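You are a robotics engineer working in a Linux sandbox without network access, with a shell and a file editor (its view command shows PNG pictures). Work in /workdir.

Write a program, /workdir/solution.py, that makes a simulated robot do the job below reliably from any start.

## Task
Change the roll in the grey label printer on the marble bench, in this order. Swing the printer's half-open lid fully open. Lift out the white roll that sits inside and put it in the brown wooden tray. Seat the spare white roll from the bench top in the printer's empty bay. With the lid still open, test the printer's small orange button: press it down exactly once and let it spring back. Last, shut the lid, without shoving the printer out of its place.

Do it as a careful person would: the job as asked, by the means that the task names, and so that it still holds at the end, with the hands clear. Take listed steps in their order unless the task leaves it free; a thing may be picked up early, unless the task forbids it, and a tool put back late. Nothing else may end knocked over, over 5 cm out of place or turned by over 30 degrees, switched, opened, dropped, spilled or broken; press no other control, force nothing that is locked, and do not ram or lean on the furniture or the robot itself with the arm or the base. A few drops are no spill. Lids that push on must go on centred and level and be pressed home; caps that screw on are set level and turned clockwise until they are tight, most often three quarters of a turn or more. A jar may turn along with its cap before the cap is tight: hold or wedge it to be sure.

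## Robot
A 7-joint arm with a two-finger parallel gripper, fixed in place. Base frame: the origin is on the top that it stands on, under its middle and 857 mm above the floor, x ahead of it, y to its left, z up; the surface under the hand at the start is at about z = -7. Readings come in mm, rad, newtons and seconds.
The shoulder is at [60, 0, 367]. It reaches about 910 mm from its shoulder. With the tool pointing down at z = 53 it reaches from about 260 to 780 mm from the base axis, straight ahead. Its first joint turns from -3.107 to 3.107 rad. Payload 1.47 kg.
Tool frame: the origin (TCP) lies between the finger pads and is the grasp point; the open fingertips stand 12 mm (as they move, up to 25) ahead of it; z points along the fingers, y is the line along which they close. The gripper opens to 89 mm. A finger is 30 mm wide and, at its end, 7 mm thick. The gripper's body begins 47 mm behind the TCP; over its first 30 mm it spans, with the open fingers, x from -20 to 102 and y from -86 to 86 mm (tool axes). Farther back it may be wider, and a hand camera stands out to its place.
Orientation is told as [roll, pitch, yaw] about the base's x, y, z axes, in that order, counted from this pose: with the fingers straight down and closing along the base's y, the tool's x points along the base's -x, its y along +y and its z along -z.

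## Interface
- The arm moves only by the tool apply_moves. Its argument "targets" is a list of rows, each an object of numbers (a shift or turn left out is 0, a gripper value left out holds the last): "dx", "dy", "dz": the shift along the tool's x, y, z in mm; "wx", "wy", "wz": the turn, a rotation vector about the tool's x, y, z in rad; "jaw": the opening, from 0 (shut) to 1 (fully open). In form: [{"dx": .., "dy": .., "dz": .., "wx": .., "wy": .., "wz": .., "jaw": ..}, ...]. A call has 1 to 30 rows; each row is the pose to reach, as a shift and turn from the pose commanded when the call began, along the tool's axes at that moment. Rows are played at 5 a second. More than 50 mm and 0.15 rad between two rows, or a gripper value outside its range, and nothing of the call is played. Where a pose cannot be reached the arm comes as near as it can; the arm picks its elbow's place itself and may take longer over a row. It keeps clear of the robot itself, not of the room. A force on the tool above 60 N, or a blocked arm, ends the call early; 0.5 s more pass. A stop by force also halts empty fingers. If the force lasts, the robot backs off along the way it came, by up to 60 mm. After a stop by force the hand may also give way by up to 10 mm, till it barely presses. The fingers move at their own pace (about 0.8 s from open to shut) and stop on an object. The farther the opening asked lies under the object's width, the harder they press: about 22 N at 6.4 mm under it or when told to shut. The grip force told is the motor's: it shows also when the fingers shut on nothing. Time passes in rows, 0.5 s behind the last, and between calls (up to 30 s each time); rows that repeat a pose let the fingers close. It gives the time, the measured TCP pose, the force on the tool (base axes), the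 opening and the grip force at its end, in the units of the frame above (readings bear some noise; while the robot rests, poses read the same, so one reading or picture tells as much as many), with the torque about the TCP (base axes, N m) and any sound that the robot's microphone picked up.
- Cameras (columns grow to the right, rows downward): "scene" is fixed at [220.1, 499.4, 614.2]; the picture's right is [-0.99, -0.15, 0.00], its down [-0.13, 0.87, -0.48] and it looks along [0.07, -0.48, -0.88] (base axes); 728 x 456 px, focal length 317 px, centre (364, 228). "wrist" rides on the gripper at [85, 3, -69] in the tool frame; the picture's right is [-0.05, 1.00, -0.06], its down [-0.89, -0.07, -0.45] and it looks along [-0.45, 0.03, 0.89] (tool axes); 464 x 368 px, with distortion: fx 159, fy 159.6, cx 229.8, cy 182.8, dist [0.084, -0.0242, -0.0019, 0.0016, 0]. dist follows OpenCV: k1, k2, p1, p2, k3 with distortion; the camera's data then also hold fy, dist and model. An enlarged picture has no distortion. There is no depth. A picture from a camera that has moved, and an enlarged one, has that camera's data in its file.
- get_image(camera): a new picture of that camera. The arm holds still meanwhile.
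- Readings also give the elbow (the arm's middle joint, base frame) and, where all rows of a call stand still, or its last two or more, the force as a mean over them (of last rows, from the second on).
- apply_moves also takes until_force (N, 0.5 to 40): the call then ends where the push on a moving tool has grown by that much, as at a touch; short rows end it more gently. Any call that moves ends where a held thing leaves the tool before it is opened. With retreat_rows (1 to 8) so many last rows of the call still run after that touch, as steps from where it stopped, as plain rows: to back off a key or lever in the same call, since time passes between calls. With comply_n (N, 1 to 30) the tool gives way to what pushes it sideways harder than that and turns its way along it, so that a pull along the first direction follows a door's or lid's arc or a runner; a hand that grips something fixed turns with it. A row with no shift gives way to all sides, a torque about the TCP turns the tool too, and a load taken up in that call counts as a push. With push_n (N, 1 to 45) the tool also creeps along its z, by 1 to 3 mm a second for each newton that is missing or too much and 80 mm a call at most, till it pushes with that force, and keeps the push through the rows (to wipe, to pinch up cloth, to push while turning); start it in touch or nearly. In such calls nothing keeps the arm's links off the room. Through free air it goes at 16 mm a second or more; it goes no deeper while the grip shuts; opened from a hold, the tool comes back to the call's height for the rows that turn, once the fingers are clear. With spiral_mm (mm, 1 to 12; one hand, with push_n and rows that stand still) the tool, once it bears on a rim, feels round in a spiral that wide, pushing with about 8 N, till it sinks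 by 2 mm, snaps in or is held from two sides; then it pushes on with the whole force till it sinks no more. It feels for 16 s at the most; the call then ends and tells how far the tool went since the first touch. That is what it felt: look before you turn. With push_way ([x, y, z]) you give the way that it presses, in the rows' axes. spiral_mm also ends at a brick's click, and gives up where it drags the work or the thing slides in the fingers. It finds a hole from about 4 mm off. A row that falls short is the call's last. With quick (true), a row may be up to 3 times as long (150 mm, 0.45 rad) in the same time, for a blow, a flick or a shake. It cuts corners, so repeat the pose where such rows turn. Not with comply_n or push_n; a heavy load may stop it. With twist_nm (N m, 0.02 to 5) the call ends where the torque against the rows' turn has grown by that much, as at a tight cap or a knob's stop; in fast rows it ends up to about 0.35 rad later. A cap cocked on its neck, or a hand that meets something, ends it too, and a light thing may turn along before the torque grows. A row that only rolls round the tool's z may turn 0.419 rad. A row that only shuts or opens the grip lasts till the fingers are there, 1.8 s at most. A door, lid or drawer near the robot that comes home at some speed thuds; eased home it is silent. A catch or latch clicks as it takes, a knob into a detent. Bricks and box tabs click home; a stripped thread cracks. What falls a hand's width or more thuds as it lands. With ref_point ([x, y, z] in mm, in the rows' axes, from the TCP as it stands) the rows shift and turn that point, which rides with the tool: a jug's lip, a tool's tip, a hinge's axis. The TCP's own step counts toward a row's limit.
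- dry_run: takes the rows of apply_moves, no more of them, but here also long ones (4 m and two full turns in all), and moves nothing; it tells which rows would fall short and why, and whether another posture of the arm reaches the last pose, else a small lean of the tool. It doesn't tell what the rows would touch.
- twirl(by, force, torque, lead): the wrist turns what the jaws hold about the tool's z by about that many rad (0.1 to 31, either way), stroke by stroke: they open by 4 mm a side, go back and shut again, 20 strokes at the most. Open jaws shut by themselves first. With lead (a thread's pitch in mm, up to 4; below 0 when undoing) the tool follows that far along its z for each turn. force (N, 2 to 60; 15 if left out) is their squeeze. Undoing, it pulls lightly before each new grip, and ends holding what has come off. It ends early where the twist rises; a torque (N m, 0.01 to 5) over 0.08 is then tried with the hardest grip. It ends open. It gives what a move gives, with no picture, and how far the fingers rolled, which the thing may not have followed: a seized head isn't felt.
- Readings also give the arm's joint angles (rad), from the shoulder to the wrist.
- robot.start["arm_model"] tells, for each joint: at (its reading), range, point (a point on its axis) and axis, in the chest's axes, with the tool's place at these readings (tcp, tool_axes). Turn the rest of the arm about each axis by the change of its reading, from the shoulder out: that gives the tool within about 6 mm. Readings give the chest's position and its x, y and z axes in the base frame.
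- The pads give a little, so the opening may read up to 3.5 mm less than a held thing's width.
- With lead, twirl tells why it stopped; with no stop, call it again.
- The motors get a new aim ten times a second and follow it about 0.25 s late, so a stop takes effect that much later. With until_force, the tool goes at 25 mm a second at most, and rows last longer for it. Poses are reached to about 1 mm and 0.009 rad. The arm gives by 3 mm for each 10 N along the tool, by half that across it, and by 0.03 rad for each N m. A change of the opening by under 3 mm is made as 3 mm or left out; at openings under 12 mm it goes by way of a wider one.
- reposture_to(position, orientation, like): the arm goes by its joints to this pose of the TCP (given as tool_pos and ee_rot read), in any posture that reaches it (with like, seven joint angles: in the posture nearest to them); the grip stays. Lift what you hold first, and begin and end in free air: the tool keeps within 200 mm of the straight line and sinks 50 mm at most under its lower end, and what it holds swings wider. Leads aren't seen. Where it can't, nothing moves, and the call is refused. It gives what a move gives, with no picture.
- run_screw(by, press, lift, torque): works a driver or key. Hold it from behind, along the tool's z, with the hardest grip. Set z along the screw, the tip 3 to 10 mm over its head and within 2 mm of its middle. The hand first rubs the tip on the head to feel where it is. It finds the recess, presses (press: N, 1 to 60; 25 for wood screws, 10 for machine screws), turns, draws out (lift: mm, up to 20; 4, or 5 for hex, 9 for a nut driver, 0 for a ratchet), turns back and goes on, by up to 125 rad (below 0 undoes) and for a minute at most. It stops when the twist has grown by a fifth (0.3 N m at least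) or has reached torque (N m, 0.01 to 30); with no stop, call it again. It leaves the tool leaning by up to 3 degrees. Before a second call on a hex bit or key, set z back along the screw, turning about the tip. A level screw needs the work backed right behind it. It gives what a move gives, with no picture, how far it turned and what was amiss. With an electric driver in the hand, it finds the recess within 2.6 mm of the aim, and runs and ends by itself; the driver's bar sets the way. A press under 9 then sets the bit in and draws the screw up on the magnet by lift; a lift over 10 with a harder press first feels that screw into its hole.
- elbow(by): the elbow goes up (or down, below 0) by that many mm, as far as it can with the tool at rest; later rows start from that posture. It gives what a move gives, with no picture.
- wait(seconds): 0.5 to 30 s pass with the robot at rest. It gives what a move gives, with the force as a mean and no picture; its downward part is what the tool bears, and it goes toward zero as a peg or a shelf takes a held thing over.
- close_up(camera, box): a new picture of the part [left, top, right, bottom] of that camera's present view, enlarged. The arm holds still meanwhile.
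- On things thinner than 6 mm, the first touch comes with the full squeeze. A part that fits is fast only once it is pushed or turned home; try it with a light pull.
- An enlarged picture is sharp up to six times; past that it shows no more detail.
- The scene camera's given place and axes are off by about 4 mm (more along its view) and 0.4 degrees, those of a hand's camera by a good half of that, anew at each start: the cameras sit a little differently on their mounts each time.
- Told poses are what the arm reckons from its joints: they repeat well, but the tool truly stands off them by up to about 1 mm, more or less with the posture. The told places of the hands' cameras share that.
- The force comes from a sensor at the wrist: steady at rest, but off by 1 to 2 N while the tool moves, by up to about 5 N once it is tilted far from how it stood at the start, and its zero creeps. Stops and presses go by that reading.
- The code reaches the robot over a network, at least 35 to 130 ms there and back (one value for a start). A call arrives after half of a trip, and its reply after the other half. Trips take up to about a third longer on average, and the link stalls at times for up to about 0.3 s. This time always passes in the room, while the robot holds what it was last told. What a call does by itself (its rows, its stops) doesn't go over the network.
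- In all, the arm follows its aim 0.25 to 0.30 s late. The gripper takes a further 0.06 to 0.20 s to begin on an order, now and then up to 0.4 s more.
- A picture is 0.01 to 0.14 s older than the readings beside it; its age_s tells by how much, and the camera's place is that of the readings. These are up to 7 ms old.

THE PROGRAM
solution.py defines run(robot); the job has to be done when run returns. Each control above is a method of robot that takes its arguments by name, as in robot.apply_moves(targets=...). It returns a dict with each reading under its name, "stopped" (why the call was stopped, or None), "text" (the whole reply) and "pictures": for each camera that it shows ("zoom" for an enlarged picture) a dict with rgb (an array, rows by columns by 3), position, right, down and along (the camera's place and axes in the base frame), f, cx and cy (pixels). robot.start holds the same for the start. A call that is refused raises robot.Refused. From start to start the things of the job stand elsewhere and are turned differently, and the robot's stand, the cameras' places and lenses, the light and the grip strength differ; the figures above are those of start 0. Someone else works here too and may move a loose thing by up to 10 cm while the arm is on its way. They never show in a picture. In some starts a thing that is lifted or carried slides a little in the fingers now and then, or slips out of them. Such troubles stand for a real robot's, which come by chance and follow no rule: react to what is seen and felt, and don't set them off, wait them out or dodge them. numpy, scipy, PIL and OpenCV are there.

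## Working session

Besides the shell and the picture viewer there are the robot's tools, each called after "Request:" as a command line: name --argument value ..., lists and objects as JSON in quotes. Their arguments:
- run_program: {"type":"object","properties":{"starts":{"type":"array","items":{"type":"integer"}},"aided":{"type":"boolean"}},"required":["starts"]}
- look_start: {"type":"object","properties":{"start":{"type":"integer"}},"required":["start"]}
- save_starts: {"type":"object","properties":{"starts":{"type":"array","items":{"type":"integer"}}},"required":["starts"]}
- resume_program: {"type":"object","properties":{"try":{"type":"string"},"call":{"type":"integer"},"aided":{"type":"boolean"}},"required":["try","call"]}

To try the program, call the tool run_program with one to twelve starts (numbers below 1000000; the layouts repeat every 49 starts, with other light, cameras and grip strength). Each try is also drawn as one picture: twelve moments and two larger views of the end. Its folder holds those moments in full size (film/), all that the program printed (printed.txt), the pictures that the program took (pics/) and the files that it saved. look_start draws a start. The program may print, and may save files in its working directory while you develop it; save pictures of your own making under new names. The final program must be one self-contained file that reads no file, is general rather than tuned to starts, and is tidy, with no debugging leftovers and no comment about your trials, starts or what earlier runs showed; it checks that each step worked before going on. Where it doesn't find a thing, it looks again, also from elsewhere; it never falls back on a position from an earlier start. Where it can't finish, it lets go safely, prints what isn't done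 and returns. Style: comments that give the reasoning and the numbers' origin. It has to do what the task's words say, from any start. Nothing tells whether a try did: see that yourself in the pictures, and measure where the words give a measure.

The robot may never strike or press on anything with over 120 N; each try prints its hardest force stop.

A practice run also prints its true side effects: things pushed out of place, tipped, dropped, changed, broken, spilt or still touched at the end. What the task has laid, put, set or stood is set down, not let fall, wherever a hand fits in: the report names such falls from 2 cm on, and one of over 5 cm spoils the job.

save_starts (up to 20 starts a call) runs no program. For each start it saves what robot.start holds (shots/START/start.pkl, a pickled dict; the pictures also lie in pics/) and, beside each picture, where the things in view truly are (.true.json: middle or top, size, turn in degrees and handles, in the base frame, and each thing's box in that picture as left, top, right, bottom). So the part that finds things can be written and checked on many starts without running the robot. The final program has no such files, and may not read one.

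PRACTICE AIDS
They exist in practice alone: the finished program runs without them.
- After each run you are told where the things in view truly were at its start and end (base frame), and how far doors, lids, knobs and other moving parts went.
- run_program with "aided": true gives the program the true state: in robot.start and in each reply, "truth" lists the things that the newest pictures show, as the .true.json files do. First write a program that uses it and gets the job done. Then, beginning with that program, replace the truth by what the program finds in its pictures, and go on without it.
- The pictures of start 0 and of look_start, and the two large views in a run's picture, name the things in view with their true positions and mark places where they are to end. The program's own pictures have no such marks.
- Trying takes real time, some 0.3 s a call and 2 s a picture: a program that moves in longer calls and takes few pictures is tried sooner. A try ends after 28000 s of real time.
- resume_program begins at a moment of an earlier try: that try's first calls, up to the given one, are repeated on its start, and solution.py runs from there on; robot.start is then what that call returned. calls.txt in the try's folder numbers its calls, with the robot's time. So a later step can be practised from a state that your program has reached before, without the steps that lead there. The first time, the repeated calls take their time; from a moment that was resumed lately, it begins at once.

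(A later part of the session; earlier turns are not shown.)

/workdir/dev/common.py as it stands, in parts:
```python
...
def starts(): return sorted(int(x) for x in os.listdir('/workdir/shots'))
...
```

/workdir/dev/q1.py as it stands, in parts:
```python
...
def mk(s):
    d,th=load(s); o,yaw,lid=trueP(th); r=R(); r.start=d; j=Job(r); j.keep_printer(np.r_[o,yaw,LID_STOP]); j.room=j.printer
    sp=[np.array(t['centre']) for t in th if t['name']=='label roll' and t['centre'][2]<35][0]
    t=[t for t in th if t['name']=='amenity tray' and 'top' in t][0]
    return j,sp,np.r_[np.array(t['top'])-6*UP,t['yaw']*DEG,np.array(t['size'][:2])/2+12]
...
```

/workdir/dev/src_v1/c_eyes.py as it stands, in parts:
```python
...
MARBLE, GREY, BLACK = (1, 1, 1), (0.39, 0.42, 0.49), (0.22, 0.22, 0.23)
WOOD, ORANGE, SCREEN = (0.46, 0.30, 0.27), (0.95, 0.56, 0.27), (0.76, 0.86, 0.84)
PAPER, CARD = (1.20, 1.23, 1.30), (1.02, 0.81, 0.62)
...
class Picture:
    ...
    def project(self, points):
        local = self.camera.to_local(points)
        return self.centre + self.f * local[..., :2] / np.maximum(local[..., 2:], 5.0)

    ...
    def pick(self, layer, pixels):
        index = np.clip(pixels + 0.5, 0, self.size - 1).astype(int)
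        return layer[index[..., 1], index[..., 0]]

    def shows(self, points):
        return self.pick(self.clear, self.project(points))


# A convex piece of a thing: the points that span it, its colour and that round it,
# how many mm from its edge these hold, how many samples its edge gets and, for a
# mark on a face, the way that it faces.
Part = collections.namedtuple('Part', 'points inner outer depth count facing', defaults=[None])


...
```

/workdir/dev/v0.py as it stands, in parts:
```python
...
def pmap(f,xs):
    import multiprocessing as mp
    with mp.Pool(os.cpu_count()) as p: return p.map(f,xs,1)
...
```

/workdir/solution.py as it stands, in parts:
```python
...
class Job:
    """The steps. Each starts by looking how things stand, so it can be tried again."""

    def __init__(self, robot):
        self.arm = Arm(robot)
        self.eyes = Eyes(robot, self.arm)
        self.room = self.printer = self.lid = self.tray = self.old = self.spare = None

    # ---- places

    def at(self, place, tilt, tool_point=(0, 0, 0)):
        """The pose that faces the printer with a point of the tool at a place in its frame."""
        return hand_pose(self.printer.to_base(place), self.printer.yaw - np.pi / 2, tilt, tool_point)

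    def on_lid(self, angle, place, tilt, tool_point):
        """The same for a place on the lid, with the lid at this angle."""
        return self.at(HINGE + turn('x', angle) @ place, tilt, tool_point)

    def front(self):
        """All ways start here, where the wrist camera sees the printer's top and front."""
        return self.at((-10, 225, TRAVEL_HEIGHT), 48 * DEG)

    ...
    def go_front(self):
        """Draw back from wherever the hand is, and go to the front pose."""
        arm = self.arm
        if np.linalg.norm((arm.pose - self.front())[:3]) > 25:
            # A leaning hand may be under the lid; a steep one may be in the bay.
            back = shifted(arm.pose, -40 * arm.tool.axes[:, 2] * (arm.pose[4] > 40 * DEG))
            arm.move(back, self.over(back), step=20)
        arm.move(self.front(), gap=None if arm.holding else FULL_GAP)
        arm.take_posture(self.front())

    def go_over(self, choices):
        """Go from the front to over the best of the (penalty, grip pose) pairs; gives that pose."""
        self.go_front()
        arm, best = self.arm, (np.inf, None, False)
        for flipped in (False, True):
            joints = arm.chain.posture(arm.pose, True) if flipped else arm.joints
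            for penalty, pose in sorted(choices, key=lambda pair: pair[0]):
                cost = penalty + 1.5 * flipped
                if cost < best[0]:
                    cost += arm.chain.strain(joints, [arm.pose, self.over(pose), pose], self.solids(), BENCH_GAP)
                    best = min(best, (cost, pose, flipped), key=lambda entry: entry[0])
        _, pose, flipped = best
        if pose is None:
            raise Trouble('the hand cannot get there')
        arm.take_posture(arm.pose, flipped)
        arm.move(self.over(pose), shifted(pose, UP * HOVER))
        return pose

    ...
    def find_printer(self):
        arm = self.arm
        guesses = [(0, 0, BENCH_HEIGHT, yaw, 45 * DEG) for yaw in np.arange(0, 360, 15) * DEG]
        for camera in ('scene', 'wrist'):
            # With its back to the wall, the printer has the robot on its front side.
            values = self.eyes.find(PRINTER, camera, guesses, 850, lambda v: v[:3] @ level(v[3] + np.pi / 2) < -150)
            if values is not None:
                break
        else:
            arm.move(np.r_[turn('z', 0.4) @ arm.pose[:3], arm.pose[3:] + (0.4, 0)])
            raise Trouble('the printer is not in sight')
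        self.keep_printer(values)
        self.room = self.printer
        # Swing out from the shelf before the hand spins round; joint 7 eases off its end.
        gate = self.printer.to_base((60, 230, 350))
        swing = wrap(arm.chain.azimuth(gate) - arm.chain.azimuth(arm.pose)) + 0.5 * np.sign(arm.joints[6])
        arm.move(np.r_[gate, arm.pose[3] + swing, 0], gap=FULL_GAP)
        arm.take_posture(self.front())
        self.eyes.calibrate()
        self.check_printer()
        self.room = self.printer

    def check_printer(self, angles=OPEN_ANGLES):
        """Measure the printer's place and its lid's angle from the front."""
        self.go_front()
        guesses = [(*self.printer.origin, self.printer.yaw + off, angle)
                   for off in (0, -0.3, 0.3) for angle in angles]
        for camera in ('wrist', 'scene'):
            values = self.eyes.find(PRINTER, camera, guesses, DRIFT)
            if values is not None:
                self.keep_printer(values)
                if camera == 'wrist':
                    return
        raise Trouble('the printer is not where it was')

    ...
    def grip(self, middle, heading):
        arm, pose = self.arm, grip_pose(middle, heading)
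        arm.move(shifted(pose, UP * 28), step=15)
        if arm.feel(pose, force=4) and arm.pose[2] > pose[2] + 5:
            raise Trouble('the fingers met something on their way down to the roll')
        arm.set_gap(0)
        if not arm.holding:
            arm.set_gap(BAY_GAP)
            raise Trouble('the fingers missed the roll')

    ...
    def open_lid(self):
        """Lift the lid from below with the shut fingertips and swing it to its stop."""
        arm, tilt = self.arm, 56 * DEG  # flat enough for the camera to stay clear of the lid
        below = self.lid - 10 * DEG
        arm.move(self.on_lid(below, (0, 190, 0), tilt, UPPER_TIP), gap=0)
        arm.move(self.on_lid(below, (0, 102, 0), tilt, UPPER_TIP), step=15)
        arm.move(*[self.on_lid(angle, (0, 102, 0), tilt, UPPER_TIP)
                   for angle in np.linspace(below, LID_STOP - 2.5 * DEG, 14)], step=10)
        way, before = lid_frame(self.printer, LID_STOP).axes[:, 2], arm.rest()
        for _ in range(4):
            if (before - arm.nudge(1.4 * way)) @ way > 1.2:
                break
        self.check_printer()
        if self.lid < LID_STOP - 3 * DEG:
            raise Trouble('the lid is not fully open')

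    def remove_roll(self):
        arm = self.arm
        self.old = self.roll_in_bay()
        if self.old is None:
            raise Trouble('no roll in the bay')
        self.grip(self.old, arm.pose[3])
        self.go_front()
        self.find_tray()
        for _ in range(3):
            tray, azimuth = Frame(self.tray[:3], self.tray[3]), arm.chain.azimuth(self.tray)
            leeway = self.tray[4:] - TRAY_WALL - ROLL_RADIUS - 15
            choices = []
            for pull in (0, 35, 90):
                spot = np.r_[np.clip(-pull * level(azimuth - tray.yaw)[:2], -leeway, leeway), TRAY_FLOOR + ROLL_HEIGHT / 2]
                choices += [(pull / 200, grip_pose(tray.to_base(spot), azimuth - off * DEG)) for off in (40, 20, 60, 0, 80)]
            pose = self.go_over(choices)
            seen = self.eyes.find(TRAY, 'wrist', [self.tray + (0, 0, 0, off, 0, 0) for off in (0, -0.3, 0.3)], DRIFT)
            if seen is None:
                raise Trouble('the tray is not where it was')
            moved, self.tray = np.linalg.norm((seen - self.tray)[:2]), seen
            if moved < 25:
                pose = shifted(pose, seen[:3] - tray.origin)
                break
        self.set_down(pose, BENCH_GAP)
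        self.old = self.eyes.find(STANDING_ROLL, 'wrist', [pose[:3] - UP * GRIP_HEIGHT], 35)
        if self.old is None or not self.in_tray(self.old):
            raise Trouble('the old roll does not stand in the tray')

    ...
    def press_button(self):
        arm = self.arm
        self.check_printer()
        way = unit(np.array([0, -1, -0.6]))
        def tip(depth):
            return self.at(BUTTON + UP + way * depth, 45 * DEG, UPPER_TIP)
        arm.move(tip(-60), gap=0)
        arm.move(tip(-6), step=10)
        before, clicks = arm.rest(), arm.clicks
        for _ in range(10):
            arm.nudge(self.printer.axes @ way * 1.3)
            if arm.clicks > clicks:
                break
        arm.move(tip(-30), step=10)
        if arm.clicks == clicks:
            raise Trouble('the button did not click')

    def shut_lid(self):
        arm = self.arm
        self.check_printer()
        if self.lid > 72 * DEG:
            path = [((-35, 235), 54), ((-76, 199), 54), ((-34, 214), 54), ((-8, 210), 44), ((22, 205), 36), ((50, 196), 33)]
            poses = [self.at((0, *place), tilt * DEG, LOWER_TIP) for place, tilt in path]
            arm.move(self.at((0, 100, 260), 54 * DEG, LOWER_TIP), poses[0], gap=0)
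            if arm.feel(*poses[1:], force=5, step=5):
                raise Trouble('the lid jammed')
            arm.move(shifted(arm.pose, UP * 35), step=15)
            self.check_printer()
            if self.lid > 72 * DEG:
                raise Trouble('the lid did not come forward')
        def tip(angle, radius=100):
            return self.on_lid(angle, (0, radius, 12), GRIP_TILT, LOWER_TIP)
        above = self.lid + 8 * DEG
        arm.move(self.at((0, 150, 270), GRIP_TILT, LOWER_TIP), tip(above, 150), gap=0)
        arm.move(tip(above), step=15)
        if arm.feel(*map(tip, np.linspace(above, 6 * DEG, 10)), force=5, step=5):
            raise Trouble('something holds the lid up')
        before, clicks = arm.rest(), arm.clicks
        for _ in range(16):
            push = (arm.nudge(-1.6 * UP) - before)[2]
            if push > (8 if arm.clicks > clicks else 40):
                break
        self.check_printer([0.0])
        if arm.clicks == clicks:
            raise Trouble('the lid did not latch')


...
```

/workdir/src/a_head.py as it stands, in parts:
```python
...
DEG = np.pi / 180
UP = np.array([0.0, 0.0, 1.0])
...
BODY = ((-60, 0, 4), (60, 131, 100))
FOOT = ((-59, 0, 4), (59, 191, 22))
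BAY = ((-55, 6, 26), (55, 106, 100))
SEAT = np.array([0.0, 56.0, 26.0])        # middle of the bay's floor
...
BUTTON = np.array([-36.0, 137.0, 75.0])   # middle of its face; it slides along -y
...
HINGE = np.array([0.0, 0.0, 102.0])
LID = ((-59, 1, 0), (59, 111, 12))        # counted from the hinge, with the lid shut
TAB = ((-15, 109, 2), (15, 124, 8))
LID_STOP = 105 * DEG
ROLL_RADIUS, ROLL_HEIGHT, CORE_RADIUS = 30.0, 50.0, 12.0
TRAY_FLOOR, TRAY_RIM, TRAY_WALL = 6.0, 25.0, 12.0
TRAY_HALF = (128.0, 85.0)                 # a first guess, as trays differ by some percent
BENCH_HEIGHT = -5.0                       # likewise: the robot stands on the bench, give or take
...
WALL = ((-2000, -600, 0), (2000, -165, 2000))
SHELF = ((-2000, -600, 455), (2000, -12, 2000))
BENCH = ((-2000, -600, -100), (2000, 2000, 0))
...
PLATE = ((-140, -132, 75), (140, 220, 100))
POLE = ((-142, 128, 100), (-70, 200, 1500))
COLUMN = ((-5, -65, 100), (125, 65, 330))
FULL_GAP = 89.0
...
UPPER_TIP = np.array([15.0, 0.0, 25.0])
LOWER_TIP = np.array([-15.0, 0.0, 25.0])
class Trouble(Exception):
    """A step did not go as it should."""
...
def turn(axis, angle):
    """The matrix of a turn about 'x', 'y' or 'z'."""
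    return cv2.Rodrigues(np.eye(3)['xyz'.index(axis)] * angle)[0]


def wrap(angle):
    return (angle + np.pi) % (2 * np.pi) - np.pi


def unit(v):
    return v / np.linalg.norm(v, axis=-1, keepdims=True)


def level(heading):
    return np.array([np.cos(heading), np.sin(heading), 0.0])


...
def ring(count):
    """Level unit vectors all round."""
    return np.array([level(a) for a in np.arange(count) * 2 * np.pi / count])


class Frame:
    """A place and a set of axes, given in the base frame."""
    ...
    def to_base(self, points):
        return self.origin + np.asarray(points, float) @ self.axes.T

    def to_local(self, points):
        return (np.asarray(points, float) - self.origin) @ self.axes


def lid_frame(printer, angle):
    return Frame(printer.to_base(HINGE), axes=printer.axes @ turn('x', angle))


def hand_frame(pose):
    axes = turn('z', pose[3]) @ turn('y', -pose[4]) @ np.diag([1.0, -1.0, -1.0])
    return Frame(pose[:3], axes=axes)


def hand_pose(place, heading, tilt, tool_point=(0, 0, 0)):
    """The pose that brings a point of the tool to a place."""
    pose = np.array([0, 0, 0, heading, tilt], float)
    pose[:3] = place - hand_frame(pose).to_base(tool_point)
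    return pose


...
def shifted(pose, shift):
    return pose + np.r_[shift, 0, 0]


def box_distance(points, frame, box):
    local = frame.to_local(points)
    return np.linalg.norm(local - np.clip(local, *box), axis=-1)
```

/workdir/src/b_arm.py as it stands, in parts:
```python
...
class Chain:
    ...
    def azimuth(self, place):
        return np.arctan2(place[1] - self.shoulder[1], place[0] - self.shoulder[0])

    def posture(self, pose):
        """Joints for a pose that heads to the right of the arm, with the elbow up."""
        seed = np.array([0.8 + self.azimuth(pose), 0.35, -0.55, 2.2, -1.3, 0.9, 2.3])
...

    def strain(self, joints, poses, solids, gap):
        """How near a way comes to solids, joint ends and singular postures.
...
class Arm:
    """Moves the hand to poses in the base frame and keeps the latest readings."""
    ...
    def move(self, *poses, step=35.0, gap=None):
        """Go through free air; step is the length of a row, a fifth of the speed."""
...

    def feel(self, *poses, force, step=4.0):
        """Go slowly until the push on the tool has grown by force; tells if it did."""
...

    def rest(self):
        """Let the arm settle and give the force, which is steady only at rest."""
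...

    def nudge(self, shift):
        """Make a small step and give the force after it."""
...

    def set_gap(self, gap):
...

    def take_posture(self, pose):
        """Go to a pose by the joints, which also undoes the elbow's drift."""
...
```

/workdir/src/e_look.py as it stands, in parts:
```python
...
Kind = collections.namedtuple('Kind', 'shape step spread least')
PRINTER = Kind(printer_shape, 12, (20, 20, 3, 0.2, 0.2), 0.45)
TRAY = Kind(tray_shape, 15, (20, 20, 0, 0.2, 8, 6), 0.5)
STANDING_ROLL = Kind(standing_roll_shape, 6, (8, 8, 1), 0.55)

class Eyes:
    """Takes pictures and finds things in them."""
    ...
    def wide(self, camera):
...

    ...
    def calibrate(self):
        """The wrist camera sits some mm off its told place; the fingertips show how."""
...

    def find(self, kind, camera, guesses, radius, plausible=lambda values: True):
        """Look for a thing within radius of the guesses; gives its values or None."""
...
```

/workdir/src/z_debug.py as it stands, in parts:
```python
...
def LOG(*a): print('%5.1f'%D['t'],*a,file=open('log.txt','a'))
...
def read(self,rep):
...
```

View /workdir/pics/s1.png

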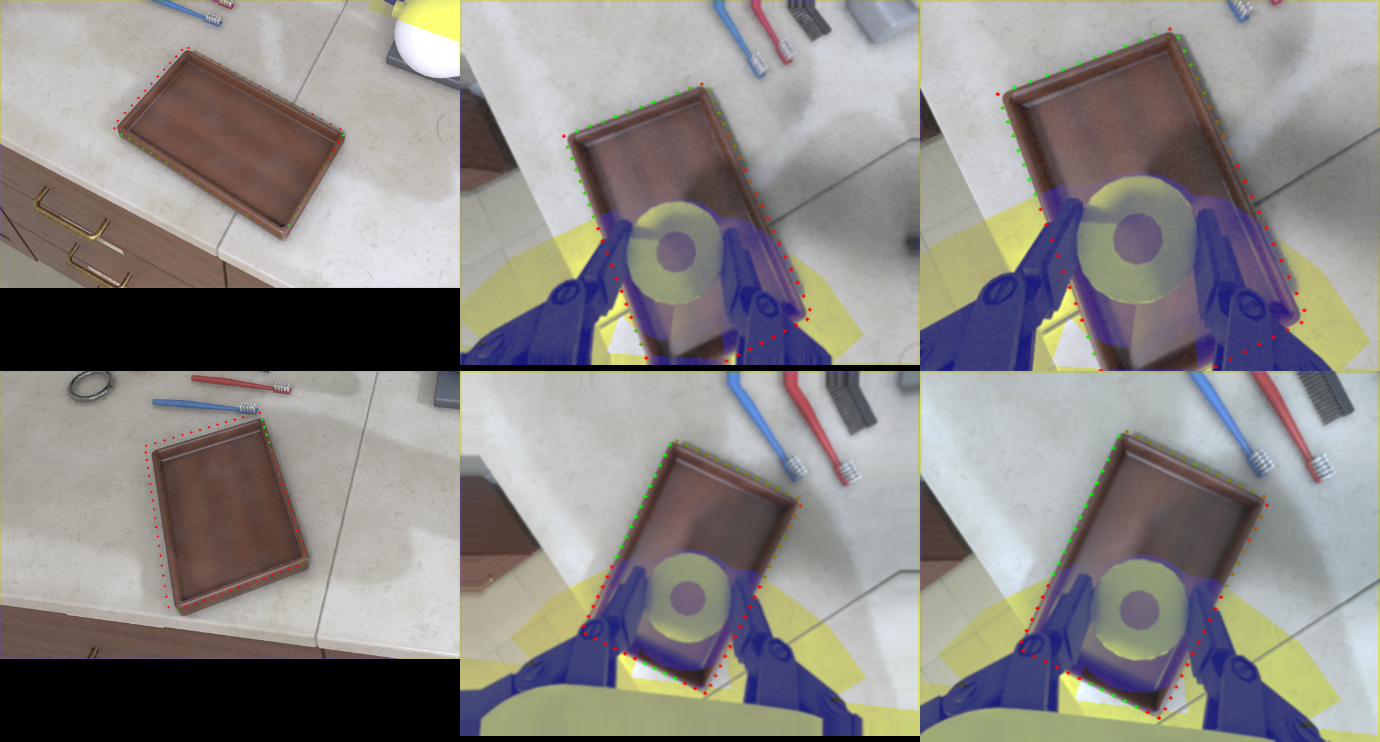

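```bash
cd /workdir && sed -i 's/WOOD, ORANGE, SCREEN = (0.46, 0.30, 0.27)/WOOD, ORANGE, SCREEN = (0.43, 0.30, 0.28)/' src/c_eyes.py && cat dev/v5.py && cat > src/f_job.py <<'E'
# ---------------------------------------------------------------- the job

# A way to hold a roll: the hand's tilt as it takes the roll and as it stands it
# down, and where the roll's middle then is in the tool's frame.
Grip = collections.namedtuple('Grip', 'tilt_taking tilt_leaving middle')
# For the bay. With less tilt the camera meets the open lid, with much more the
# gripper's body meets the front wall; the knuckles allow no deeper hold.
LEANING = Grip(33 * DEG, 33 * DEG, (-14, 0, 30))
# For a roll that stands where a leaning hand has no room.
STEEP = Grip(0.0, 0.0, (0, 0, 24))

BAY_GAP, BENCH_GAP = 70.0, 78.0
TRAVEL_HEIGHT = 190.0   # a carried roll then clears the printer by 3 cm
HOVER = 45.0            # the last look is taken this far over a grip
DRIFT = 130.0           # a thing may have been moved by 10 cm
OPEN_ANGLES = np.arange(30, 106, 15) * DEG
# From these places (printer's frame) the wrist camera overlooks the bench.
LOOKOUTS = ((-60, 240, 320), (130, 340, 300))
ATTEMPTS = 6


class Job:
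    """The steps. Each starts by looking how things stand, so it can be tried again."""

    def __init__(self, robot):
        self.arm = Arm(robot)
        self.eyes = Eyes(robot, self.arm)
        self.room = self.printer = self.lid = self.tray = None
        self.rolls = {}                 # 'old' and 'spare': where each was last known to be
        self.held = self.grip = None    # which of them was gripped last, and how
        self.pressed = False

    # ---- places

    def at(self, place, tilt, tool_point=(0, 0, 0)):
        """The pose that faces the printer with a point of the tool at a place in its frame."""
        return hand_pose(self.printer.to_base(place), self.printer.yaw - np.pi / 2, tilt, tool_point)

    def on_lid(self, angle, place, tilt, tool_point):
        """The same for a place on the lid, with the lid at this angle."""
        return self.at(HINGE + turn('x', angle) @ place, tilt, tool_point)

    def front(self):
        """All ways start here, where the wrist camera sees the printer's top and front."""
        return self.at((-10, 225, TRAVEL_HEIGHT), 48 * DEG)

    def seat_pose(self):
        return self.at(SEAT + UP * ROLL_HEIGHT / 2, LEANING.tilt_leaving, LEANING.middle)

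    def over(self, pose):
        return np.r_[pose[:2], max(pose[2], self.printer.origin[2] + TRAVEL_HEIGHT), pose[3:]]

    def solids(self):
        return ([(Frame(), box) for box in (PLATE, POLE, COLUMN)]
                + [(self.room, box) for box in (WALL, SHELF, BENCH)]
                + [(self.printer, box) for box in (BODY, FOOT)]
                + [(lid_frame(self.printer, self.lid), box) for box in (LID, TAB)])

    def in_bay(self, roll):
        return box_distance(roll[:3], self.printer, BAY) == 0

    def in_tray(self, roll):
        return self.tray is not None and bool(
            (np.abs(Frame(self.tray[:3], self.tray[3]).to_local(roll[:3])[:2]) < self.tray[4:] - TRAY_WALL).all())

    # ---- ways

    def go_front(self):
        """Draw back from wherever the hand is, and go to the front pose."""
        arm = self.arm
        if np.linalg.norm((arm.pose - self.front())[:3]) > 25:
            # A leaning hand may be under the lid; a steep one may be in the bay.
            back = shifted(arm.pose, -40 * arm.tool.axes[:, 2] * (arm.pose[4] > 40 * DEG))
            arm.move(back, self.over(back), step=20)
        arm.move(self.front(), gap=None if arm.holding else FULL_GAP)
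        arm.take_posture(self.front())

    def easiest(self, choices):
        """Of (penalty, pose, ...) choices, the one that is best reached from the front."""
        arm, least, best = self.arm, np.inf, None
        for choice in sorted(choices, key=lambda entry: entry[0]):
            penalty, pose = choice[:2]
            if penalty < least:
                cost = penalty + arm.chain.strain(arm.joints, [arm.pose, self.over(pose), pose], self.solids(), BENCH_GAP)
                if cost < least:
                    least, best = cost, choice
        if best is None:
            raise Trouble('the hand cannot get there')
        return best[1:]

    def headings(self, place):
        """(penalty, heading) all round; the wrist is most at ease 60 degrees right of the arm."""
        return [(abs(off) / 300, self.arm.chain.azimuth(place) - (60 + off) * DEG) for off in range(-160, 161, 20)]

    def hover(self, pose, gap=None):
        self.arm.move(self.over(pose), gap=gap)
        self.arm.move(shifted(pose, UP * HOVER), step=20)

    # ---- looking

    def search(self, name, look):
        """Call look(camera) at the front, then at the lookouts, until it finds the thing."""
        for lookout in (None, *LOOKOUTS):
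            self.go_front()
            if lookout:
                self.arm.move(self.at(lookout, 0))
            for camera in ('scene', 'wrist'):
                values = look(camera)
                if values is not None:
                    if lookout:
                        self.go_front()
                    return values
        raise Trouble(f'the {name} is not in sight')

    def keep_printer(self, values):
        self.printer, self.lid = Frame(values[:3], values[3]), values[4]

    def check_printer(self, angles=OPEN_ANGLES):
        """Measure the printer's place and its lid's angle from the front."""
        self.go_front()
        guesses = [(*self.printer.origin, self.printer.yaw + off, angle)
                   for off in (0, -0.3, 0.3) for angle in angles]
        for camera in ('wrist', 'scene'):
            values = self.eyes.find(PRINTER, camera, guesses, DRIFT)
            if values is not None:
                self.keep_printer(values)
                if camera == 'wrist':
                    return
        raise Trouble('the printer is not where it was')

    def find_tray(self):
        guesses = [(0, 0, self.printer.origin[2], yaw, *TRAY_HALF) for yaw in np.arange(0, 180, 15) * DEG]
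        self.tray = self.search('tray', lambda camera: self.eyes.find(TRAY, camera, guesses, 1000))

    def see_roll(self, name, camera, radius):
        """Look for a roll round its last place; it is not the one where the other was."""
        others = [roll for key, roll in self.rolls.items() if key != name]
        guess = self.rolls.get(name, self.printer.to_base((0, 300, ROLL_HEIGHT / 2)))
        return self.eyes.find(STANDING_ROLL, camera, [guess], radius,
                              lambda roll: all(np.linalg.norm(roll[:2] - other[:2]) > 50 for other in others))

    def find_roll(self, name):
        def look(camera):
            for radius in (30, DRIFT, 700) if name in self.rolls else (700,):
                roll = self.see_roll(name, camera, radius)
                if roll is not None:
                    return roll
            return None
        self.rolls[name] = self.search(f'{name} roll', look)

    # ---- handling rolls

    def pick_up(self, name):
        arm = self.arm
        self.go_front()
        if name not in self.rolls or not self.in_bay(self.rolls[name]):
            self.find_roll(name)
        roll = self.rolls[name]
        if self.in_bay(roll):
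            pose, grip, gap = self.seat_pose(), LEANING, BAY_GAP
        else:
            gap = BENCH_GAP
            pose, grip = self.easiest((penalty + detour, hand_pose(roll, heading, grip.tilt_taking, grip.middle), grip)
                                      for grip, detour in ((LEANING, 0), (STEEP, 2))
                                      for penalty, heading in self.headings(roll))
        self.hover(pose, gap)
        roll = self.see_roll(name, 'wrist', 35)
        if roll is None:
            raise Trouble(f'the {name} roll is not where it was')
        self.rolls[name], self.held, self.grip = roll, name, grip
        pose = hand_pose(roll, pose[3], grip.tilt_taking, grip.middle)
        arm.move(shifted(pose, UP * 28), step=15)
        if arm.feel(pose, force=4) and arm.pose[2] > pose[2] + 5:
            raise Trouble('the fingers met something on their way down to the roll')
        arm.set_gap(0)
        if not arm.holding:
            arm.set_gap(gap)
            raise Trouble('the fingers missed the roll')

    def fetch(self, name):
        """End at the front, holding the roll in the grip that fits the bay."""
        while not (self.arm.holding and self.grip is LEANING):
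            if self.arm.holding:
                self.put_aside()
            self.pick_up(name)
        self.go_front()

    def ways_to_stand(self, floor, extra):
        """Choices for standing the held roll on a place."""
        return [(extra + penalty, hand_pose(floor + UP * ROLL_HEIGHT / 2, heading, self.grip.tilt_leaving, self.grip.middle))
                for penalty, heading in self.headings(floor)]

    def set_down(self, pose, gap):
        """Lower the roll until it stands, let go and see that it stays; gives its middle."""
        arm = self.arm
        arm.move(shifted(pose, UP * 25), step=12)
        # A roll that slid by over 14 mm would have left the pads: that is no floor.
        if not arm.feel(shifted(pose, -UP * 10), force=3) or arm.pose[2] > pose[2] + 14:
            raise Trouble('the roll met no floor where one should be')
        arm.set_gap(gap)
        self.rolls[self.held] = hand_frame(pose).to_base(self.grip.middle)
        arm.move(shifted(pose, UP * HOVER), step=12)
        roll = self.see_roll(self.held, 'wrist', 35)
        if roll is None:
            raise Trouble('the roll did not stay where it was put')
        self.rolls[self.held] = roll
        return roll

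    def put_aside(self):
        """Stand the held roll on a bare patch of the bench in front of the printer."""
        self.go_front()
        pictures = [self.eyes.wide(camera) for camera in ('scene', 'wrist')]
        choices = []
        for x, y in itertools.product(range(-160, 121, 40), range(270, 391, 40)):
            spot = self.printer.to_base((x, y, 0))
            if any(picture.bare(spot, 60) for picture in pictures):
                choices += self.ways_to_stand(spot, np.hypot(x + 40, y - 290) / 200)
        pose, = self.easiest(choices)
        self.hover(pose)
        self.set_down(pose, BENCH_GAP)

    # ---- the steps

    def find_printer(self):
        arm = self.arm
        guesses = [(0, 0, BENCH_HEIGHT, yaw, 45 * DEG) for yaw in np.arange(0, 360, 15) * DEG]
        for camera in ('scene', 'wrist'):
            # With its back to the wall, the printer has the robot on its front side.
            values = self.eyes.find(PRINTER, camera, guesses, 850, lambda v: v[:3] @ level(v[3] + np.pi / 2) < -150)
            if values is not None:
                break
        else:
            arm.move(np.r_[turn('z', 0.4) @ arm.pose[:3], arm.pose[3:] + (0.4, 0)])
            raise Trouble('the printer is not in sight')
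        self.keep_printer(values)
        self.room = self.printer
        # Swing out from the shelf before the hand spins round; joint 7 eases off its end.
        gate = self.printer.to_base((60, 230, 350))
        ease = arm.joints[6] - np.clip(arm.joints[6], -2.2, 2.2)
        swing = wrap(arm.chain.azimuth(gate) - arm.chain.azimuth(arm.pose)) + ease
        arm.move(np.r_[gate, arm.pose[3] + swing, 0], gap=FULL_GAP)
        arm.take_posture(self.front())
        self.eyes.calibrate()
        self.check_printer()
        self.room = self.printer

    def open_lid(self):
        """Lift the lid from below with the shut fingertips and swing it to its stop."""
        arm, tilt = self.arm, 56 * DEG  # flat enough for the camera to stay clear of the lid
        below = self.lid - 10 * DEG
        arm.move(self.on_lid(below, (0, 190, 0), tilt, UPPER_TIP), gap=0)
        arm.move(self.on_lid(below, (0, 102, 0), tilt, UPPER_TIP), step=15)
        arm.move(*[self.on_lid(angle, (0, 102, 0), tilt, UPPER_TIP)
                   for angle in np.linspace(below, LID_STOP - 2.5 * DEG, 14)], step=10)
        way, before = lid_frame(self.printer, LID_STOP).axes[:, 2], arm.rest()
        for _ in range(4):
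            if (before - arm.nudge(1.4 * way)) @ way > 1.2:
                break
        self.check_printer()
        if self.lid < LID_STOP - 3 * DEG:
            raise Trouble('the lid is not fully open')

    def remove_roll(self):
        self.rolls.setdefault('old', self.printer.to_base(SEAT + UP * ROLL_HEIGHT / 2))
        if 'spare' not in self.rolls:  # the rolls look alike, so they are told apart by their places
            self.find_roll('spare')
        self.fetch('old')
        self.find_tray()
        tray = Frame(self.tray[:3], self.tray[3])
        inward = -level(self.arm.chain.azimuth(self.tray) - tray.yaw)[:2]
        leeway = self.tray[4:] - TRAY_WALL - ROLL_RADIUS - 15
        choices = []
        for pull in (0, 35, 90):  # the middle of a far tray is at the edge of the arm's reach
            choices += self.ways_to_stand(tray.to_base((*np.clip(pull * inward, -leeway, leeway), TRAY_FLOOR)), pull / 200)
        pose, = self.easiest(choices)
        self.hover(pose)
        seen = self.eyes.find(KNOWN_TRAY, 'wrist', [self.tray], 30)
        if seen is None:
            raise Trouble('the tray is not where it was')
        self.tray = seen
        if not self.in_tray(self.set_down(shifted(pose, seen[:3] - tray.origin), BENCH_GAP)):
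            raise Trouble('the old roll is not in the tray')

    def seat_spare(self):
        self.fetch('spare')
        self.check_printer()
        self.hover(self.seat_pose())
        roll = self.set_down(self.seat_pose(), BAY_GAP)
        if np.linalg.norm((self.printer.to_local(roll) - SEAT)[:2]) > 10:
            raise Trouble('the spare roll sits off the middle of the bay')

    def press_button(self):
        arm = self.arm
        self.check_printer()
        way = unit(np.array([0, -1, -0.6]))
        def tip(depth):
            return self.at(BUTTON + UP + way * depth, 45 * DEG, UPPER_TIP)
        arm.move(tip(-60), gap=0)
        arm.move(tip(-6), step=10)
        before, clicks = arm.rest(), arm.clicks
        for _ in range(10):
            arm.nudge(self.printer.axes @ way * 1.3)
            if arm.clicks > clicks:
                break
        arm.move(tip(-30), step=10)
        if arm.clicks == clicks:
            raise Trouble('the button did not click')

    def shut_lid(self):
        arm = self.arm
        self.check_printer()
        if self.lid > 72 * DEG:
            path = [((-35, 235), 54), ((-76, 199), 54), ((-34, 214), 54), ((-8, 210), 44), ((22, 205), 36), ((50, 196), 33)]
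            poses = [self.at((0, *place), tilt * DEG, LOWER_TIP) for place, tilt in path]
            arm.move(self.at((0, 100, 260), 54 * DEG, LOWER_TIP), poses[0], gap=0)
            if arm.feel(*poses[1:], force=5, step=5):
                raise Trouble('the lid jammed')
            arm.move(shifted(arm.pose, UP * 35), step=15)
            self.check_printer()
            if self.lid > 72 * DEG:
                raise Trouble('the lid did not come forward')
        def tip(angle, radius=100):
            return self.on_lid(angle, (0, radius, 12), 33 * DEG, LOWER_TIP)
        above = self.lid + 8 * DEG
        arm.move(self.at((0, 150, 270), 33 * DEG, LOWER_TIP), tip(above, 150), gap=0)
        arm.move(tip(above), step=15)
        if arm.feel(*map(tip, np.linspace(above, 6 * DEG, 10)), force=5, step=5):
            raise Trouble('something holds the lid up')
        before, clicks = arm.rest(), arm.clicks
        for _ in range(16):
            push = (arm.nudge(-1.6 * UP) - before)[2]
            if push > (8 if arm.clicks > clicks else 40):
                break
        self.check_printer([0.0])
        if arm.clicks == clicks:
            raise Trouble('the lid did not latch')


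def run(robot):
    job = Job(robot)
    for step, n in ((job.find_printer, 1), (job.open_lid, 1), (job.remove_roll, 3), (job.seat_spare, 3), (job.press_button, 1), (job.shut_lid, 1)):
        for attempt in range(n):
            try:
                step()
                break
            except (Trouble, robot.Refused) as trouble:
                print('TROUBLE', step.__name__, trouble); LOG('TROUBLE', trouble)
                job.eyes.wide('wrist'); job.eyes.wide('scene')
        else:
            return
E
python3 - <<'E'
def sub(f,a,b):
    s=open(f).read(); assert s.count(a)==1,(f,a,s.count(a)); open(f,'w').write(s.replace(a,b))
sub('/workdir/src/e_look.py',"STANDING_ROLL = Kind","KNOWN_TRAY = Kind(tray_shape, 10, (20, 20, 0, 0.1, 1, 1), 0.45)\nSTANDING_ROLL = Kind")
sub('/workdir/src/c_eyes.py','''        return self.pick(self.clear, self.project(points))
''','''        return self.pick(self.clear, self.project(points))

    def bare(self, spot, radius):
        """Whether a patch shows nothing but marble, be it in shadow."""
        points = np.vstack([spot + ring(16) * radius * part for part in (0.2, 0.5, 0.75, 1)])
        light, *hue = self.pick(self.tint, self.project(points)).T
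        return self.shows(points).all() and light.min() > -0.7 and np.abs(hue).max() < 0.4
''')
E
cd dev && cat > q2.py <<'E'
from q1 import *
def f(s):
    j,sp,tr=mk(s); ch=j.arm.chain; out=''
    gate=j.printer.to_base((60,230,350)); p=j.arm.pose; q0=j.arm.joints
    for G in ((60,230,350),(-60,230,350)):
      gate=j.printer.to_base(G)
      for lim in (2.2,):
        sw=wrap(ch.azimuth(gate)-ch.azimuth(p))+q0[6]-np.clip(q0[6],-lim,lim)
        L,who,q=least(ch,q0,[p,np.r_[gate,p[3]+sw,0]],j.solids(),89)
        if L[1]<.3 or L[0]<.15 or L[2:].min()<15: out+=f'\n     gate {G} {L} {who} {q0} {q} {j.printer.to_local(p[:3])}'
    j.arm.pose=j.front(); j.arm.joints=ch.posture(j.front()); t=time.time()
    try:
        pose,g=j.easiest((pen+dt,hand_pose(sp,h,g.tilt_taking,g.middle),g) for g,dt in ((LEANING,0),(STEEP,2)) for pen,h in j.headings(sp))
        L,who,q=least(ch,j.arm.joints,[j.front(),j.over(pose),pose],j.solids(),78); c=ch.strain(j.arm.joints,[j.front(),j.over(pose),pose],j.solids(),78)
        if c>.7 or g is STEEP: out=f'{g is STEEP} {c:.1f} {wrap(ch.azimuth(sp)-pose[3])/DEG:.0f} {L} {who} {time.time()-t:.1f}s'+out
    except Trouble: out='NONE'+out
    return out
for s,o in zip(starts(),pmap(f,starts())):
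    if o: print(s,o)
E
python3 q2.py
```

```text
from v0 import *
def one(s):
    d,th=load(s); o,yaw,lid=trueP(th); P=Frame(o,yaw); out='%2d'%s; z=o[2]
    sp=[np.array(t['centre']) for t in th if t['name']=='label roll' and t['centre'][2]<35][0]
    tr=[t for t in th if t['name']=='amenity tray' and 'top' in t][0]
    pic=Picture(d['pictures']['scene'],0,hand_covers(starttool(d),88.9,False)); t=time.time()
    C=sweep(tray_shape,[(0,0,z,y,128,85) for y in np.arange(0,180,15)*DEG],1000,15,pic,12)
    F=sorted([fit(tray_shape,c,(20,20,0,.2,8,6),[pic],25) for c in C],key=lambda x:-x[1]); t1=time.time()-t
    good=[np.linalg.norm(v[:2]-tr['top'][:2])<35 for v,q in F]; g=[f for f,k in zip(F,good) if k]; b=[f for f,k in zip(F,good) if not k]; v=F[0][0]
    out+=' tray %s %.2f/%.2f %s %.0fs'%('OK ' if good[0] else 'BAD',g[0][1] if g else 0,b[0][1] if b else 0,np.r_[v[:2]-tr['top'][:2],(v[3]/DEG-tr['yaw']+90)%180-90,v[4:]-np.array(tr['size'][:2])/2].round().astype(int),t1)
    for cam in ('scene','wrist'):
        pic=Picture(d['pictures'][cam],0,hand_covers(starttool(d),88.9,False)); t=time.time()
        C=sweep(standing_roll_shape,[(0,0,z+25)],800,6,pic,12)
        F=sorted([fit(standing_roll_shape,c,(8,8,0),[pic],6) for c in C],key=lambda x:-x[1]); t1=time.time()-t
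        good=[np.linalg.norm(v[:2]-sp[:2])<35 for v,q in F]; g=[f for f,k in zip(F,good) if k]; b=[f for f,k in zip(F,good) if not k]; v=F[0][0]
        out+=' | %s %s %.2f/%.2f %s F%s %.0fs'%(cam,'OK ' if good[0] else 'BAD' if pic.shows(sp+UP*25) else 'hid',g[0][1] if g else 0,b[0][1] if b else 0,(g[0][0]-sp)[:2].round().astype(int) if g else '',P.to_local(b[0][0])[:2].round().astype(int),t1)
    return out
for l in pmap(one,starts()): print(l)
2 False 1.3 120 [ 0.41  0.27 60.84 14.47] [(1, 6), (0, 3)] 0.2s
6 False 1.1 120 [ 0.36  0.23 99.3  27.04] [(1, 6), (0, 4)] 0.2s
     gate (60, 230, 350) [ 0.09  0.54 -1.52 23.65] [(1, 6), (4, 18)] [-1.13 -0.59  0.61  2.41  0.34  1.25  2.42] [-1.7  -0.42  2.12  1.67  0.37  1.27  2.27] [-365.26   55.17  355.9 ]
     gate (-60, 230, 350) [  0.26   0.67 -23.53  27.06] [(1, 6), (4, 18)] [-1.13 -0.59  0.61  2.41  0.34  1.25  2.42] [-0.79 -0.39  1.16  2.13  0.38  1.2   2.21] [-365.26   55.17  355.9 ]
8 
     gate (60, 230, 350) [  0.25   0.47 -21.39  35.02] [(4, 1), (4, 11)] [ 1.63 -0.66 -1.3   1.97 -0.64  1.42 -2.63] [ 2.25 -0.48 -1.58  1.89 -0.51  1.28 -2.33] [-70.36  63.25 370.9 ]
     gate (-60, 230, 350) [  0.34   0.5  -12.86  44.71] [(4, 1), (4, 11)] [ 1.63 -0.66 -1.3   1.97 -0.64  1.42 -2.63] [ 1.55 -0.66 -0.97  2.28 -0.55  1.31 -2.23] [-70.36  63.25 370.9 ]
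10 NONE
     gate (60, 230, 350) [  0.     0.38  49.46 116.4 ] [(4, 1), (4, 11)] [ 1.41 -0.78 -0.74  2.09 -0.5   1.67 -2.36] [ 2.67 -0.37 -1.96  1.75 -0.36  1.26 -2.49] [-161.19  167.95  457.3 ]
15 False 1.3 140 [ 0.41  0.22 86.62 28.76] [(1, 6), (0, 4)] 0.2s
     gate (60, 230, 350) [ 0.32  0.28 16.49 26.2 ] [(1, 6), (4, 11)] [-0.46 -0.51  0.18  2.32  0.09  1.32  2.82] [-0.04  0.26  0.59  1.72 -0.15  1.2   2.39] [-265.12   77.3   400.3 ]
     gate (-60, 230, 350) [ 0.4   0.3  11.38 27.36] [(1, 6), (4, 11)] [-0.46 -0.51  0.18  2.32  0.09  1.32  2.82] [-0.06 -0.19  0.45  2.18  0.09  1.13  2.21] [-265.12   77.3   400.3 ]
16 NONE
18 
     gate (60, 230, 350) [ 0.31  0.47 10.38 27.75] [(1, 6), (4, 11)] [-0.61 -0.48  0.1   2.15  0.04  1.47  2.62] [-0.07  0.22  0.67  1.76 -0.15  1.21  2.35] [-363.58   72.59  446.6 ]
     gate (-60, 230, 350) [ 0.39  0.49  3.44 29.86] [(1, 6), (4, 11)] [-0.61 -0.48  0.1   2.15  0.04  1.47  2.62] [-0.12 -0.23  0.52  2.18  0.12  1.16  2.14] [-363.58   72.59  446.6 ]
19 NONE
     gate (60, 230, 350) [  0.29   0.28 -22.23  42.02] [(4, 1), (4, 11)] [ 1.58 -0.84 -1.1   2.12 -0.73  1.5  -2.43] [ 2.77 -0.7  -1.79  1.59 -0.69  1.41 -2.38] [-186.85   76.69  377.5 ]
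     gate (-60, 230, 350) [  0.32   0.65 -15.1   50.26] [(4, 1), (4, 11)] [ 1.58 -0.84 -1.1   2.12 -0.73  1.5  -2.43] [ 2.09 -0.61 -1.29  2.07 -0.61  1.31 -2.34] [-186.85   76.69  377.5 ]
27 True 0.0 120 [ 0.24  0.64 94.74 21.04] [(4, 1), (6, 11)] 0.2s
28 
     gate (60, 230, 350) [ 0.31  0.3  12.75 46.81] [(4, 1), (4, 11)] [ 0.85 -0.73 -0.74  2.35 -0.47  1.4  -2.8 ] [ 1.26  0.13 -0.75  1.88  0.09  1.17 -2.73] [-216.92   84.63  378.9 ]
32 False 0.8 100 [  0.29   0.28 106.34  36.96] [(2, 0), (5, 1)] 0.2s
33 
     gate (60, 230, 350) [  0.22   0.21  83.59 143.1 ] [(4, 1), (4, 11)] [ 1.22 -0.67 -0.67  2.14 -0.39  1.55 -2.47] [ 1.34  0.38 -1.01  1.71  0.34  1.24 -2.84] [-161.37  198.35  450.8 ]
34 NONE
37 
     gate (60, 230, 350) [ 0.3   0.42 10.22 42.61] [(1, 6), (4, 11)] [-0.64 -0.5   0.19  2.19  0.09  1.44  2.66] [-0.14  0.37  0.69  1.6  -0.24  1.27  2.46] [-330.65   94.29  436.6 ]
     gate (-60, 230, 350) [ 0.36  0.44  6.46 44.83] [(1, 6), (4, 11)] [-0.64 -0.5   0.19  2.19  0.09  1.44  2.66] [-0.25 -0.1   0.58  2.08  0.06  1.15  2.25] [-330.65   94.29  436.6 ]
```

```bash
cd /workdir/dev && cat > q3.py <<'E'
from q1 import *
for s in (10,19,16,34):
    j,sp,tr=mk(s); ch=j.arm.chain; F=j.front(); q0=ch.posture(F); print(s,sp,np.linalg.norm((sp-ch.shoulder)[:2]),q0)
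    if s==10: print(ch.low,ch.high)
    for tilt in (0,):
      for off in (0,60,120,180):
        pose=hand_pose(sp,ch.azimuth(sp)-off*DEG,tilt*DEG,(0,0,24))
        print('  ',tilt,off,*least(ch,q0,[F,j.over(pose),pose],j.solids(),78))
E
python3 q3.py
```

```text
10 [189. 220.  24.] 255.16821902423504 [ 1.29  0.34 -0.48  2.24 -0.89  0.94  2.34]
[-3.05 -2.02 -3.05 -0.05 -3.05 -1.66 -3.05] [3.05 2.06 3.05 3.16 3.05 3.11 3.05]
   0 0 [0.   0.17 9.31 7.  ] [(2, 1), (0, 12)] [ 1.48  0.27 -0.16  2.85  1.13  0.05 -0.85]
   0 60 [ 0.    0.17  6.81 21.46] [(2, 1), (0, 16)] [ 1.38  0.26 -0.08  2.87  1.04  0.02  0.27]
   0 120 [  0.     0.16   7.56 -17.  ] [(2, 1), (0, 3)] [ 1.22  0.25  0.04  2.9   0.82 -0.01  1.49]
   0 180 [ 0.07 -0.23 19.13 -7.5 ] [(2, 1), (0, 14)] [ 1.12  0.24  0.07  2.93  0.57 -0.03  2.73]
19 [189. 205.  17.] 242.21065211918324 [ 1.32  0.42 -0.48  2.14 -0.88  0.9   2.29]
   0 0 [ 0.    0.12 -7.11 -1.62] [(2, 1), (0, 10)] [ 1.01  0.29  0.25  2.9   1.02 -0.09 -0.77]
   0 60 [ 0.    0.13 -7.42 15.13] [(2, 1), (0, 16)] [ 0.98  0.29  0.26  2.92  0.88 -0.09  0.39]
   0 120 [  0.     0.12   6.44 -17.  ] [(2, 1), (0, 3)] [ 0.96  0.27  0.21  2.96  0.59 -0.1   1.67]
   0 180 [  0.    -0.25  19.03 -14.83] [(2, 1), (0, 14)] [ 0.97  0.27  0.16  2.97  0.41 -0.11  2.84]
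16 [217. 197.  22.] 252.06515030840737 [ 1.24  0.29 -0.48  2.3  -0.93  0.93  2.37]
   0 0 [ 0.    0.15 -0.41 15.43] [(2, 1), (0, 11)] [ 1.22  0.27 -0.04  2.86  1.11  0.01 -0.84]
   0 60 [ 0.    0.16 -1.04 30.9 ] [(2, 1), (5, 0)] [ 1.17  0.27 -0.01  2.87  1.07  0.    0.24]
   0 120 [ 0.    0.15  2.65 -1.31] [(2, 1), (0, 4)] [ 1.03  0.26  0.09  2.9   0.86 -0.03  1.46]
   0 180 [ 0.   -0.26 15.57  0.57] [(2, 1), (0, 14)] [ 0.96  0.25  0.12  2.93  0.63 -0.05  2.68]
34 [218. -58.  17.] 168.24987369980403 [-0.2   0.24 -0.49  2.39 -1.05  0.87  2.4 ]
   0 0 [  0.    -0.09 -21.16  30.9 ] [(2, 0), (5, 0)] [ 0.51  0.52 -1.09  3.11 -0.99 -0.5   0.76]
   0 60 [  0.    -0.11 -24.91  -6.02] [(2, 0), (0, 4)] [-0.46  0.31 -0.27  2.85 -2.26 -0.1   2.94]
   0 120 [  0.    -0.13 -48.   -11.36] [(2, 1), (0, 14)] [-0.8   0.36  0.62  3.17  0.61 -0.38  1.67]
   0 180 [  0.    -0.26 -27.71 -17.59] [(2, 0), (2, 14)] [-0.64  0.28  0.39  3.19  0.33 -0.32  2.92]
```

```bash
cd /workdir/dev && cat > q3.py <<'E'
from q1 import *
for s in (19,34,27):
    j,sp,tr=mk(s); ch=j.arm.chain; F=j.front(); q0=ch.posture(F); print(s,sp,j.printer.to_local(sp),q0)
    for tilt,offs,m in ((33,(120,140,160,-140,-120),LEANING.middle),(-20,(0,40,80,120),(8,0,26))):
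      for off in offs:
        pose=hand_pose(sp,ch.azimuth(sp)-off*DEG,tilt*DEG,m)
        print('  ',tilt,off,*least(ch,q0,[F,j.over(pose),pose],j.solids(),78))
E
python3 q3.py
```

```text
19 [189. 205.  17.] [-247.26  392.9    25.  ] [ 1.32  0.42 -0.48  2.14 -0.88  0.9   2.29]
   33 120 [  0.38   0.19  63.51 -17.  ] [(1, 6), (0, 3)] [ 1.57  0.36 -0.27  2.65 -0.5   0.64  2.86]
   33 140 [  0.4    0.18  71.17 -13.67] [(1, 6), (0, 3)] [ 1.51  0.4  -0.28  2.58 -0.23  0.71  2.88]
   33 160 [ 0.4   0.05 80.24 -3.45] [(1, 6), (0, 2)] [ 1.45  0.42 -0.3   2.52  0.    0.78  2.92]
   33 -140 [  0.38  -0.41 103.49  29.08] [(1, 6), (0, 0)] [ 1.28  0.43 -0.42  2.55  0.63  0.84  3.11]
   33 -120 [ 0.32 -0.6  92.29 31.76] [(2, 2), (0, 7)] [ 1.26  0.4  -0.47  2.61  0.86  0.82  3.16]
   -20 0 [ 0.22  0.37 51.84  0.12] [(1, 6), (0, 8)] [ 1.76  0.39 -0.62  2.69  0.53  0.55 -0.38]
   -20 40 [ 0.17  0.36 60.95 27.38] [(1, 6), (0, 8)] [ 1.72  0.4  -0.69  2.7   0.91  0.62 -0.15]
   -20 80 [ 0.    0.21 19.1  16.08] [(2, 1), (0, 1)] [ 1.89  0.44 -0.9   2.77  1.4   0.7   0.06]
   -20 120 [  0.     0.01   0.44 -13.57] [(2, 0), (0, 4)] [ 2.86 -0.55 -2.22  3.04  0.29 -0.29  1.36]
34 [218. -58.  17.] [-257.34  423.03   25.  ] [-0.2   0.24 -0.49  2.39 -1.05  0.87  2.4 ]
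   33 120 [ 0.32  0.01 83.25 36.63] [(1, 6), (0, 0)] [ 0.17  0.25 -0.18  2.86 -0.61  0.57  3.04]
   33 140 [ 0.4   0.05 89.51 36.86] [(1, 6), (2, 14)] [ 0.12  0.28 -0.21  2.81 -0.32  0.61  3.01]
   33 160 [ 0.41 -0.02 95.78 35.01] [(1, 6), (2, 14)] [ 0.05  0.3  -0.24  2.77 -0.06  0.65  3.  ]
   33 -140 [ 0.3  -0.46 61.26 20.8 ] [(2, 1), (0, 11)] [-0.13  0.31 -0.39  2.79  0.63  0.7   3.05]
   33 -120 [ 0.23 -0.64 31.3   0.14] [(2, 1), (0, 11)] [-0.13  0.3  -0.48  2.83  0.89  0.71  3.05]
   -20 0 [ 0.    0.16 16.74 31.94] [(2, 1), (5, 0)] [ 0.78  0.39 -0.84  2.9   0.89  0.52 -0.61]
   -20 40 [ 0.    0.13 30.55 13.01] [(2, 0), (0, 4)] [ 1.67 -0.28 -2.4   2.99 -0.29  0.28  0.63]
   -20 80 [  0.    -0.01 -11.74  -9.9 ] [(2, 0), (0, 4)] [ 1.38 -0.34 -2.25  3.11  0.02  0.04  0.86]
   -20 120 [  0.    -0.23 -53.86 -28.  ] [(1, 6), (0, 14)] [ 1.44 -0.52 -2.47  3.24 -0.   -0.43  1.36]
27 [455.  17.  19.] [-116.47  141.01   25.  ] [ 1.17  0.22 -0.5   2.41 -1.13  0.82  2.39]
   33 120 [  0.39   0.6  102.41  -8.22] [(4, 1), (6, 12)] [ 0.76  0.68 -0.51  2.15 -0.13  0.8   2.45]
   33 140 [ 0.38  0.47 71.53 -3.71] [(4, 1), (6, 12)] [ 0.69  0.74 -0.51  2.02  0.07  0.97  2.56]
   33 160 [ 0.38  0.32 40.66 -4.49] [(4, 1), (6, 16)] [ 0.63  0.79 -0.54  1.93  0.25  1.1   2.69]
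   33 -140 [  0.36  -0.23   7.14 -17.  ] [(4, 1), (6, 3)] [ 0.49  0.8  -0.64  1.97  0.78  1.22  3.13]
   33 -120 [  0.12  -2.51  34.81 -10.6 ] [(4, 1), (6, 3)] [ 0.49  0.76 -0.68  2.08 -5.31  1.18  3.26]
   -20 0 [  0.21   0.55  52.93 -28.  ] [(4, 1), (6, 14)] [ 0.63  0.67 -0.58  2.14  0.5   0.85 -0.36]
   -20 40 [  0.26   0.61  50.93 -14.27] [(4, 1), (6, 10)] [ 0.52  0.63 -0.54  2.19  0.73  0.85  0.05]
   -20 80 [ 0.29  0.68 88.05 -1.68] [(4, 1), (6, 11)] [ 0.47  0.56 -0.51  2.32  1.05  0.71  0.42]
   -20 120 [  0.21   0.55 110.37  26.27] [(4, 1), (6, 8)] [ 0.58  0.52 -0.55  2.44  1.52  0.55  0.72]
```

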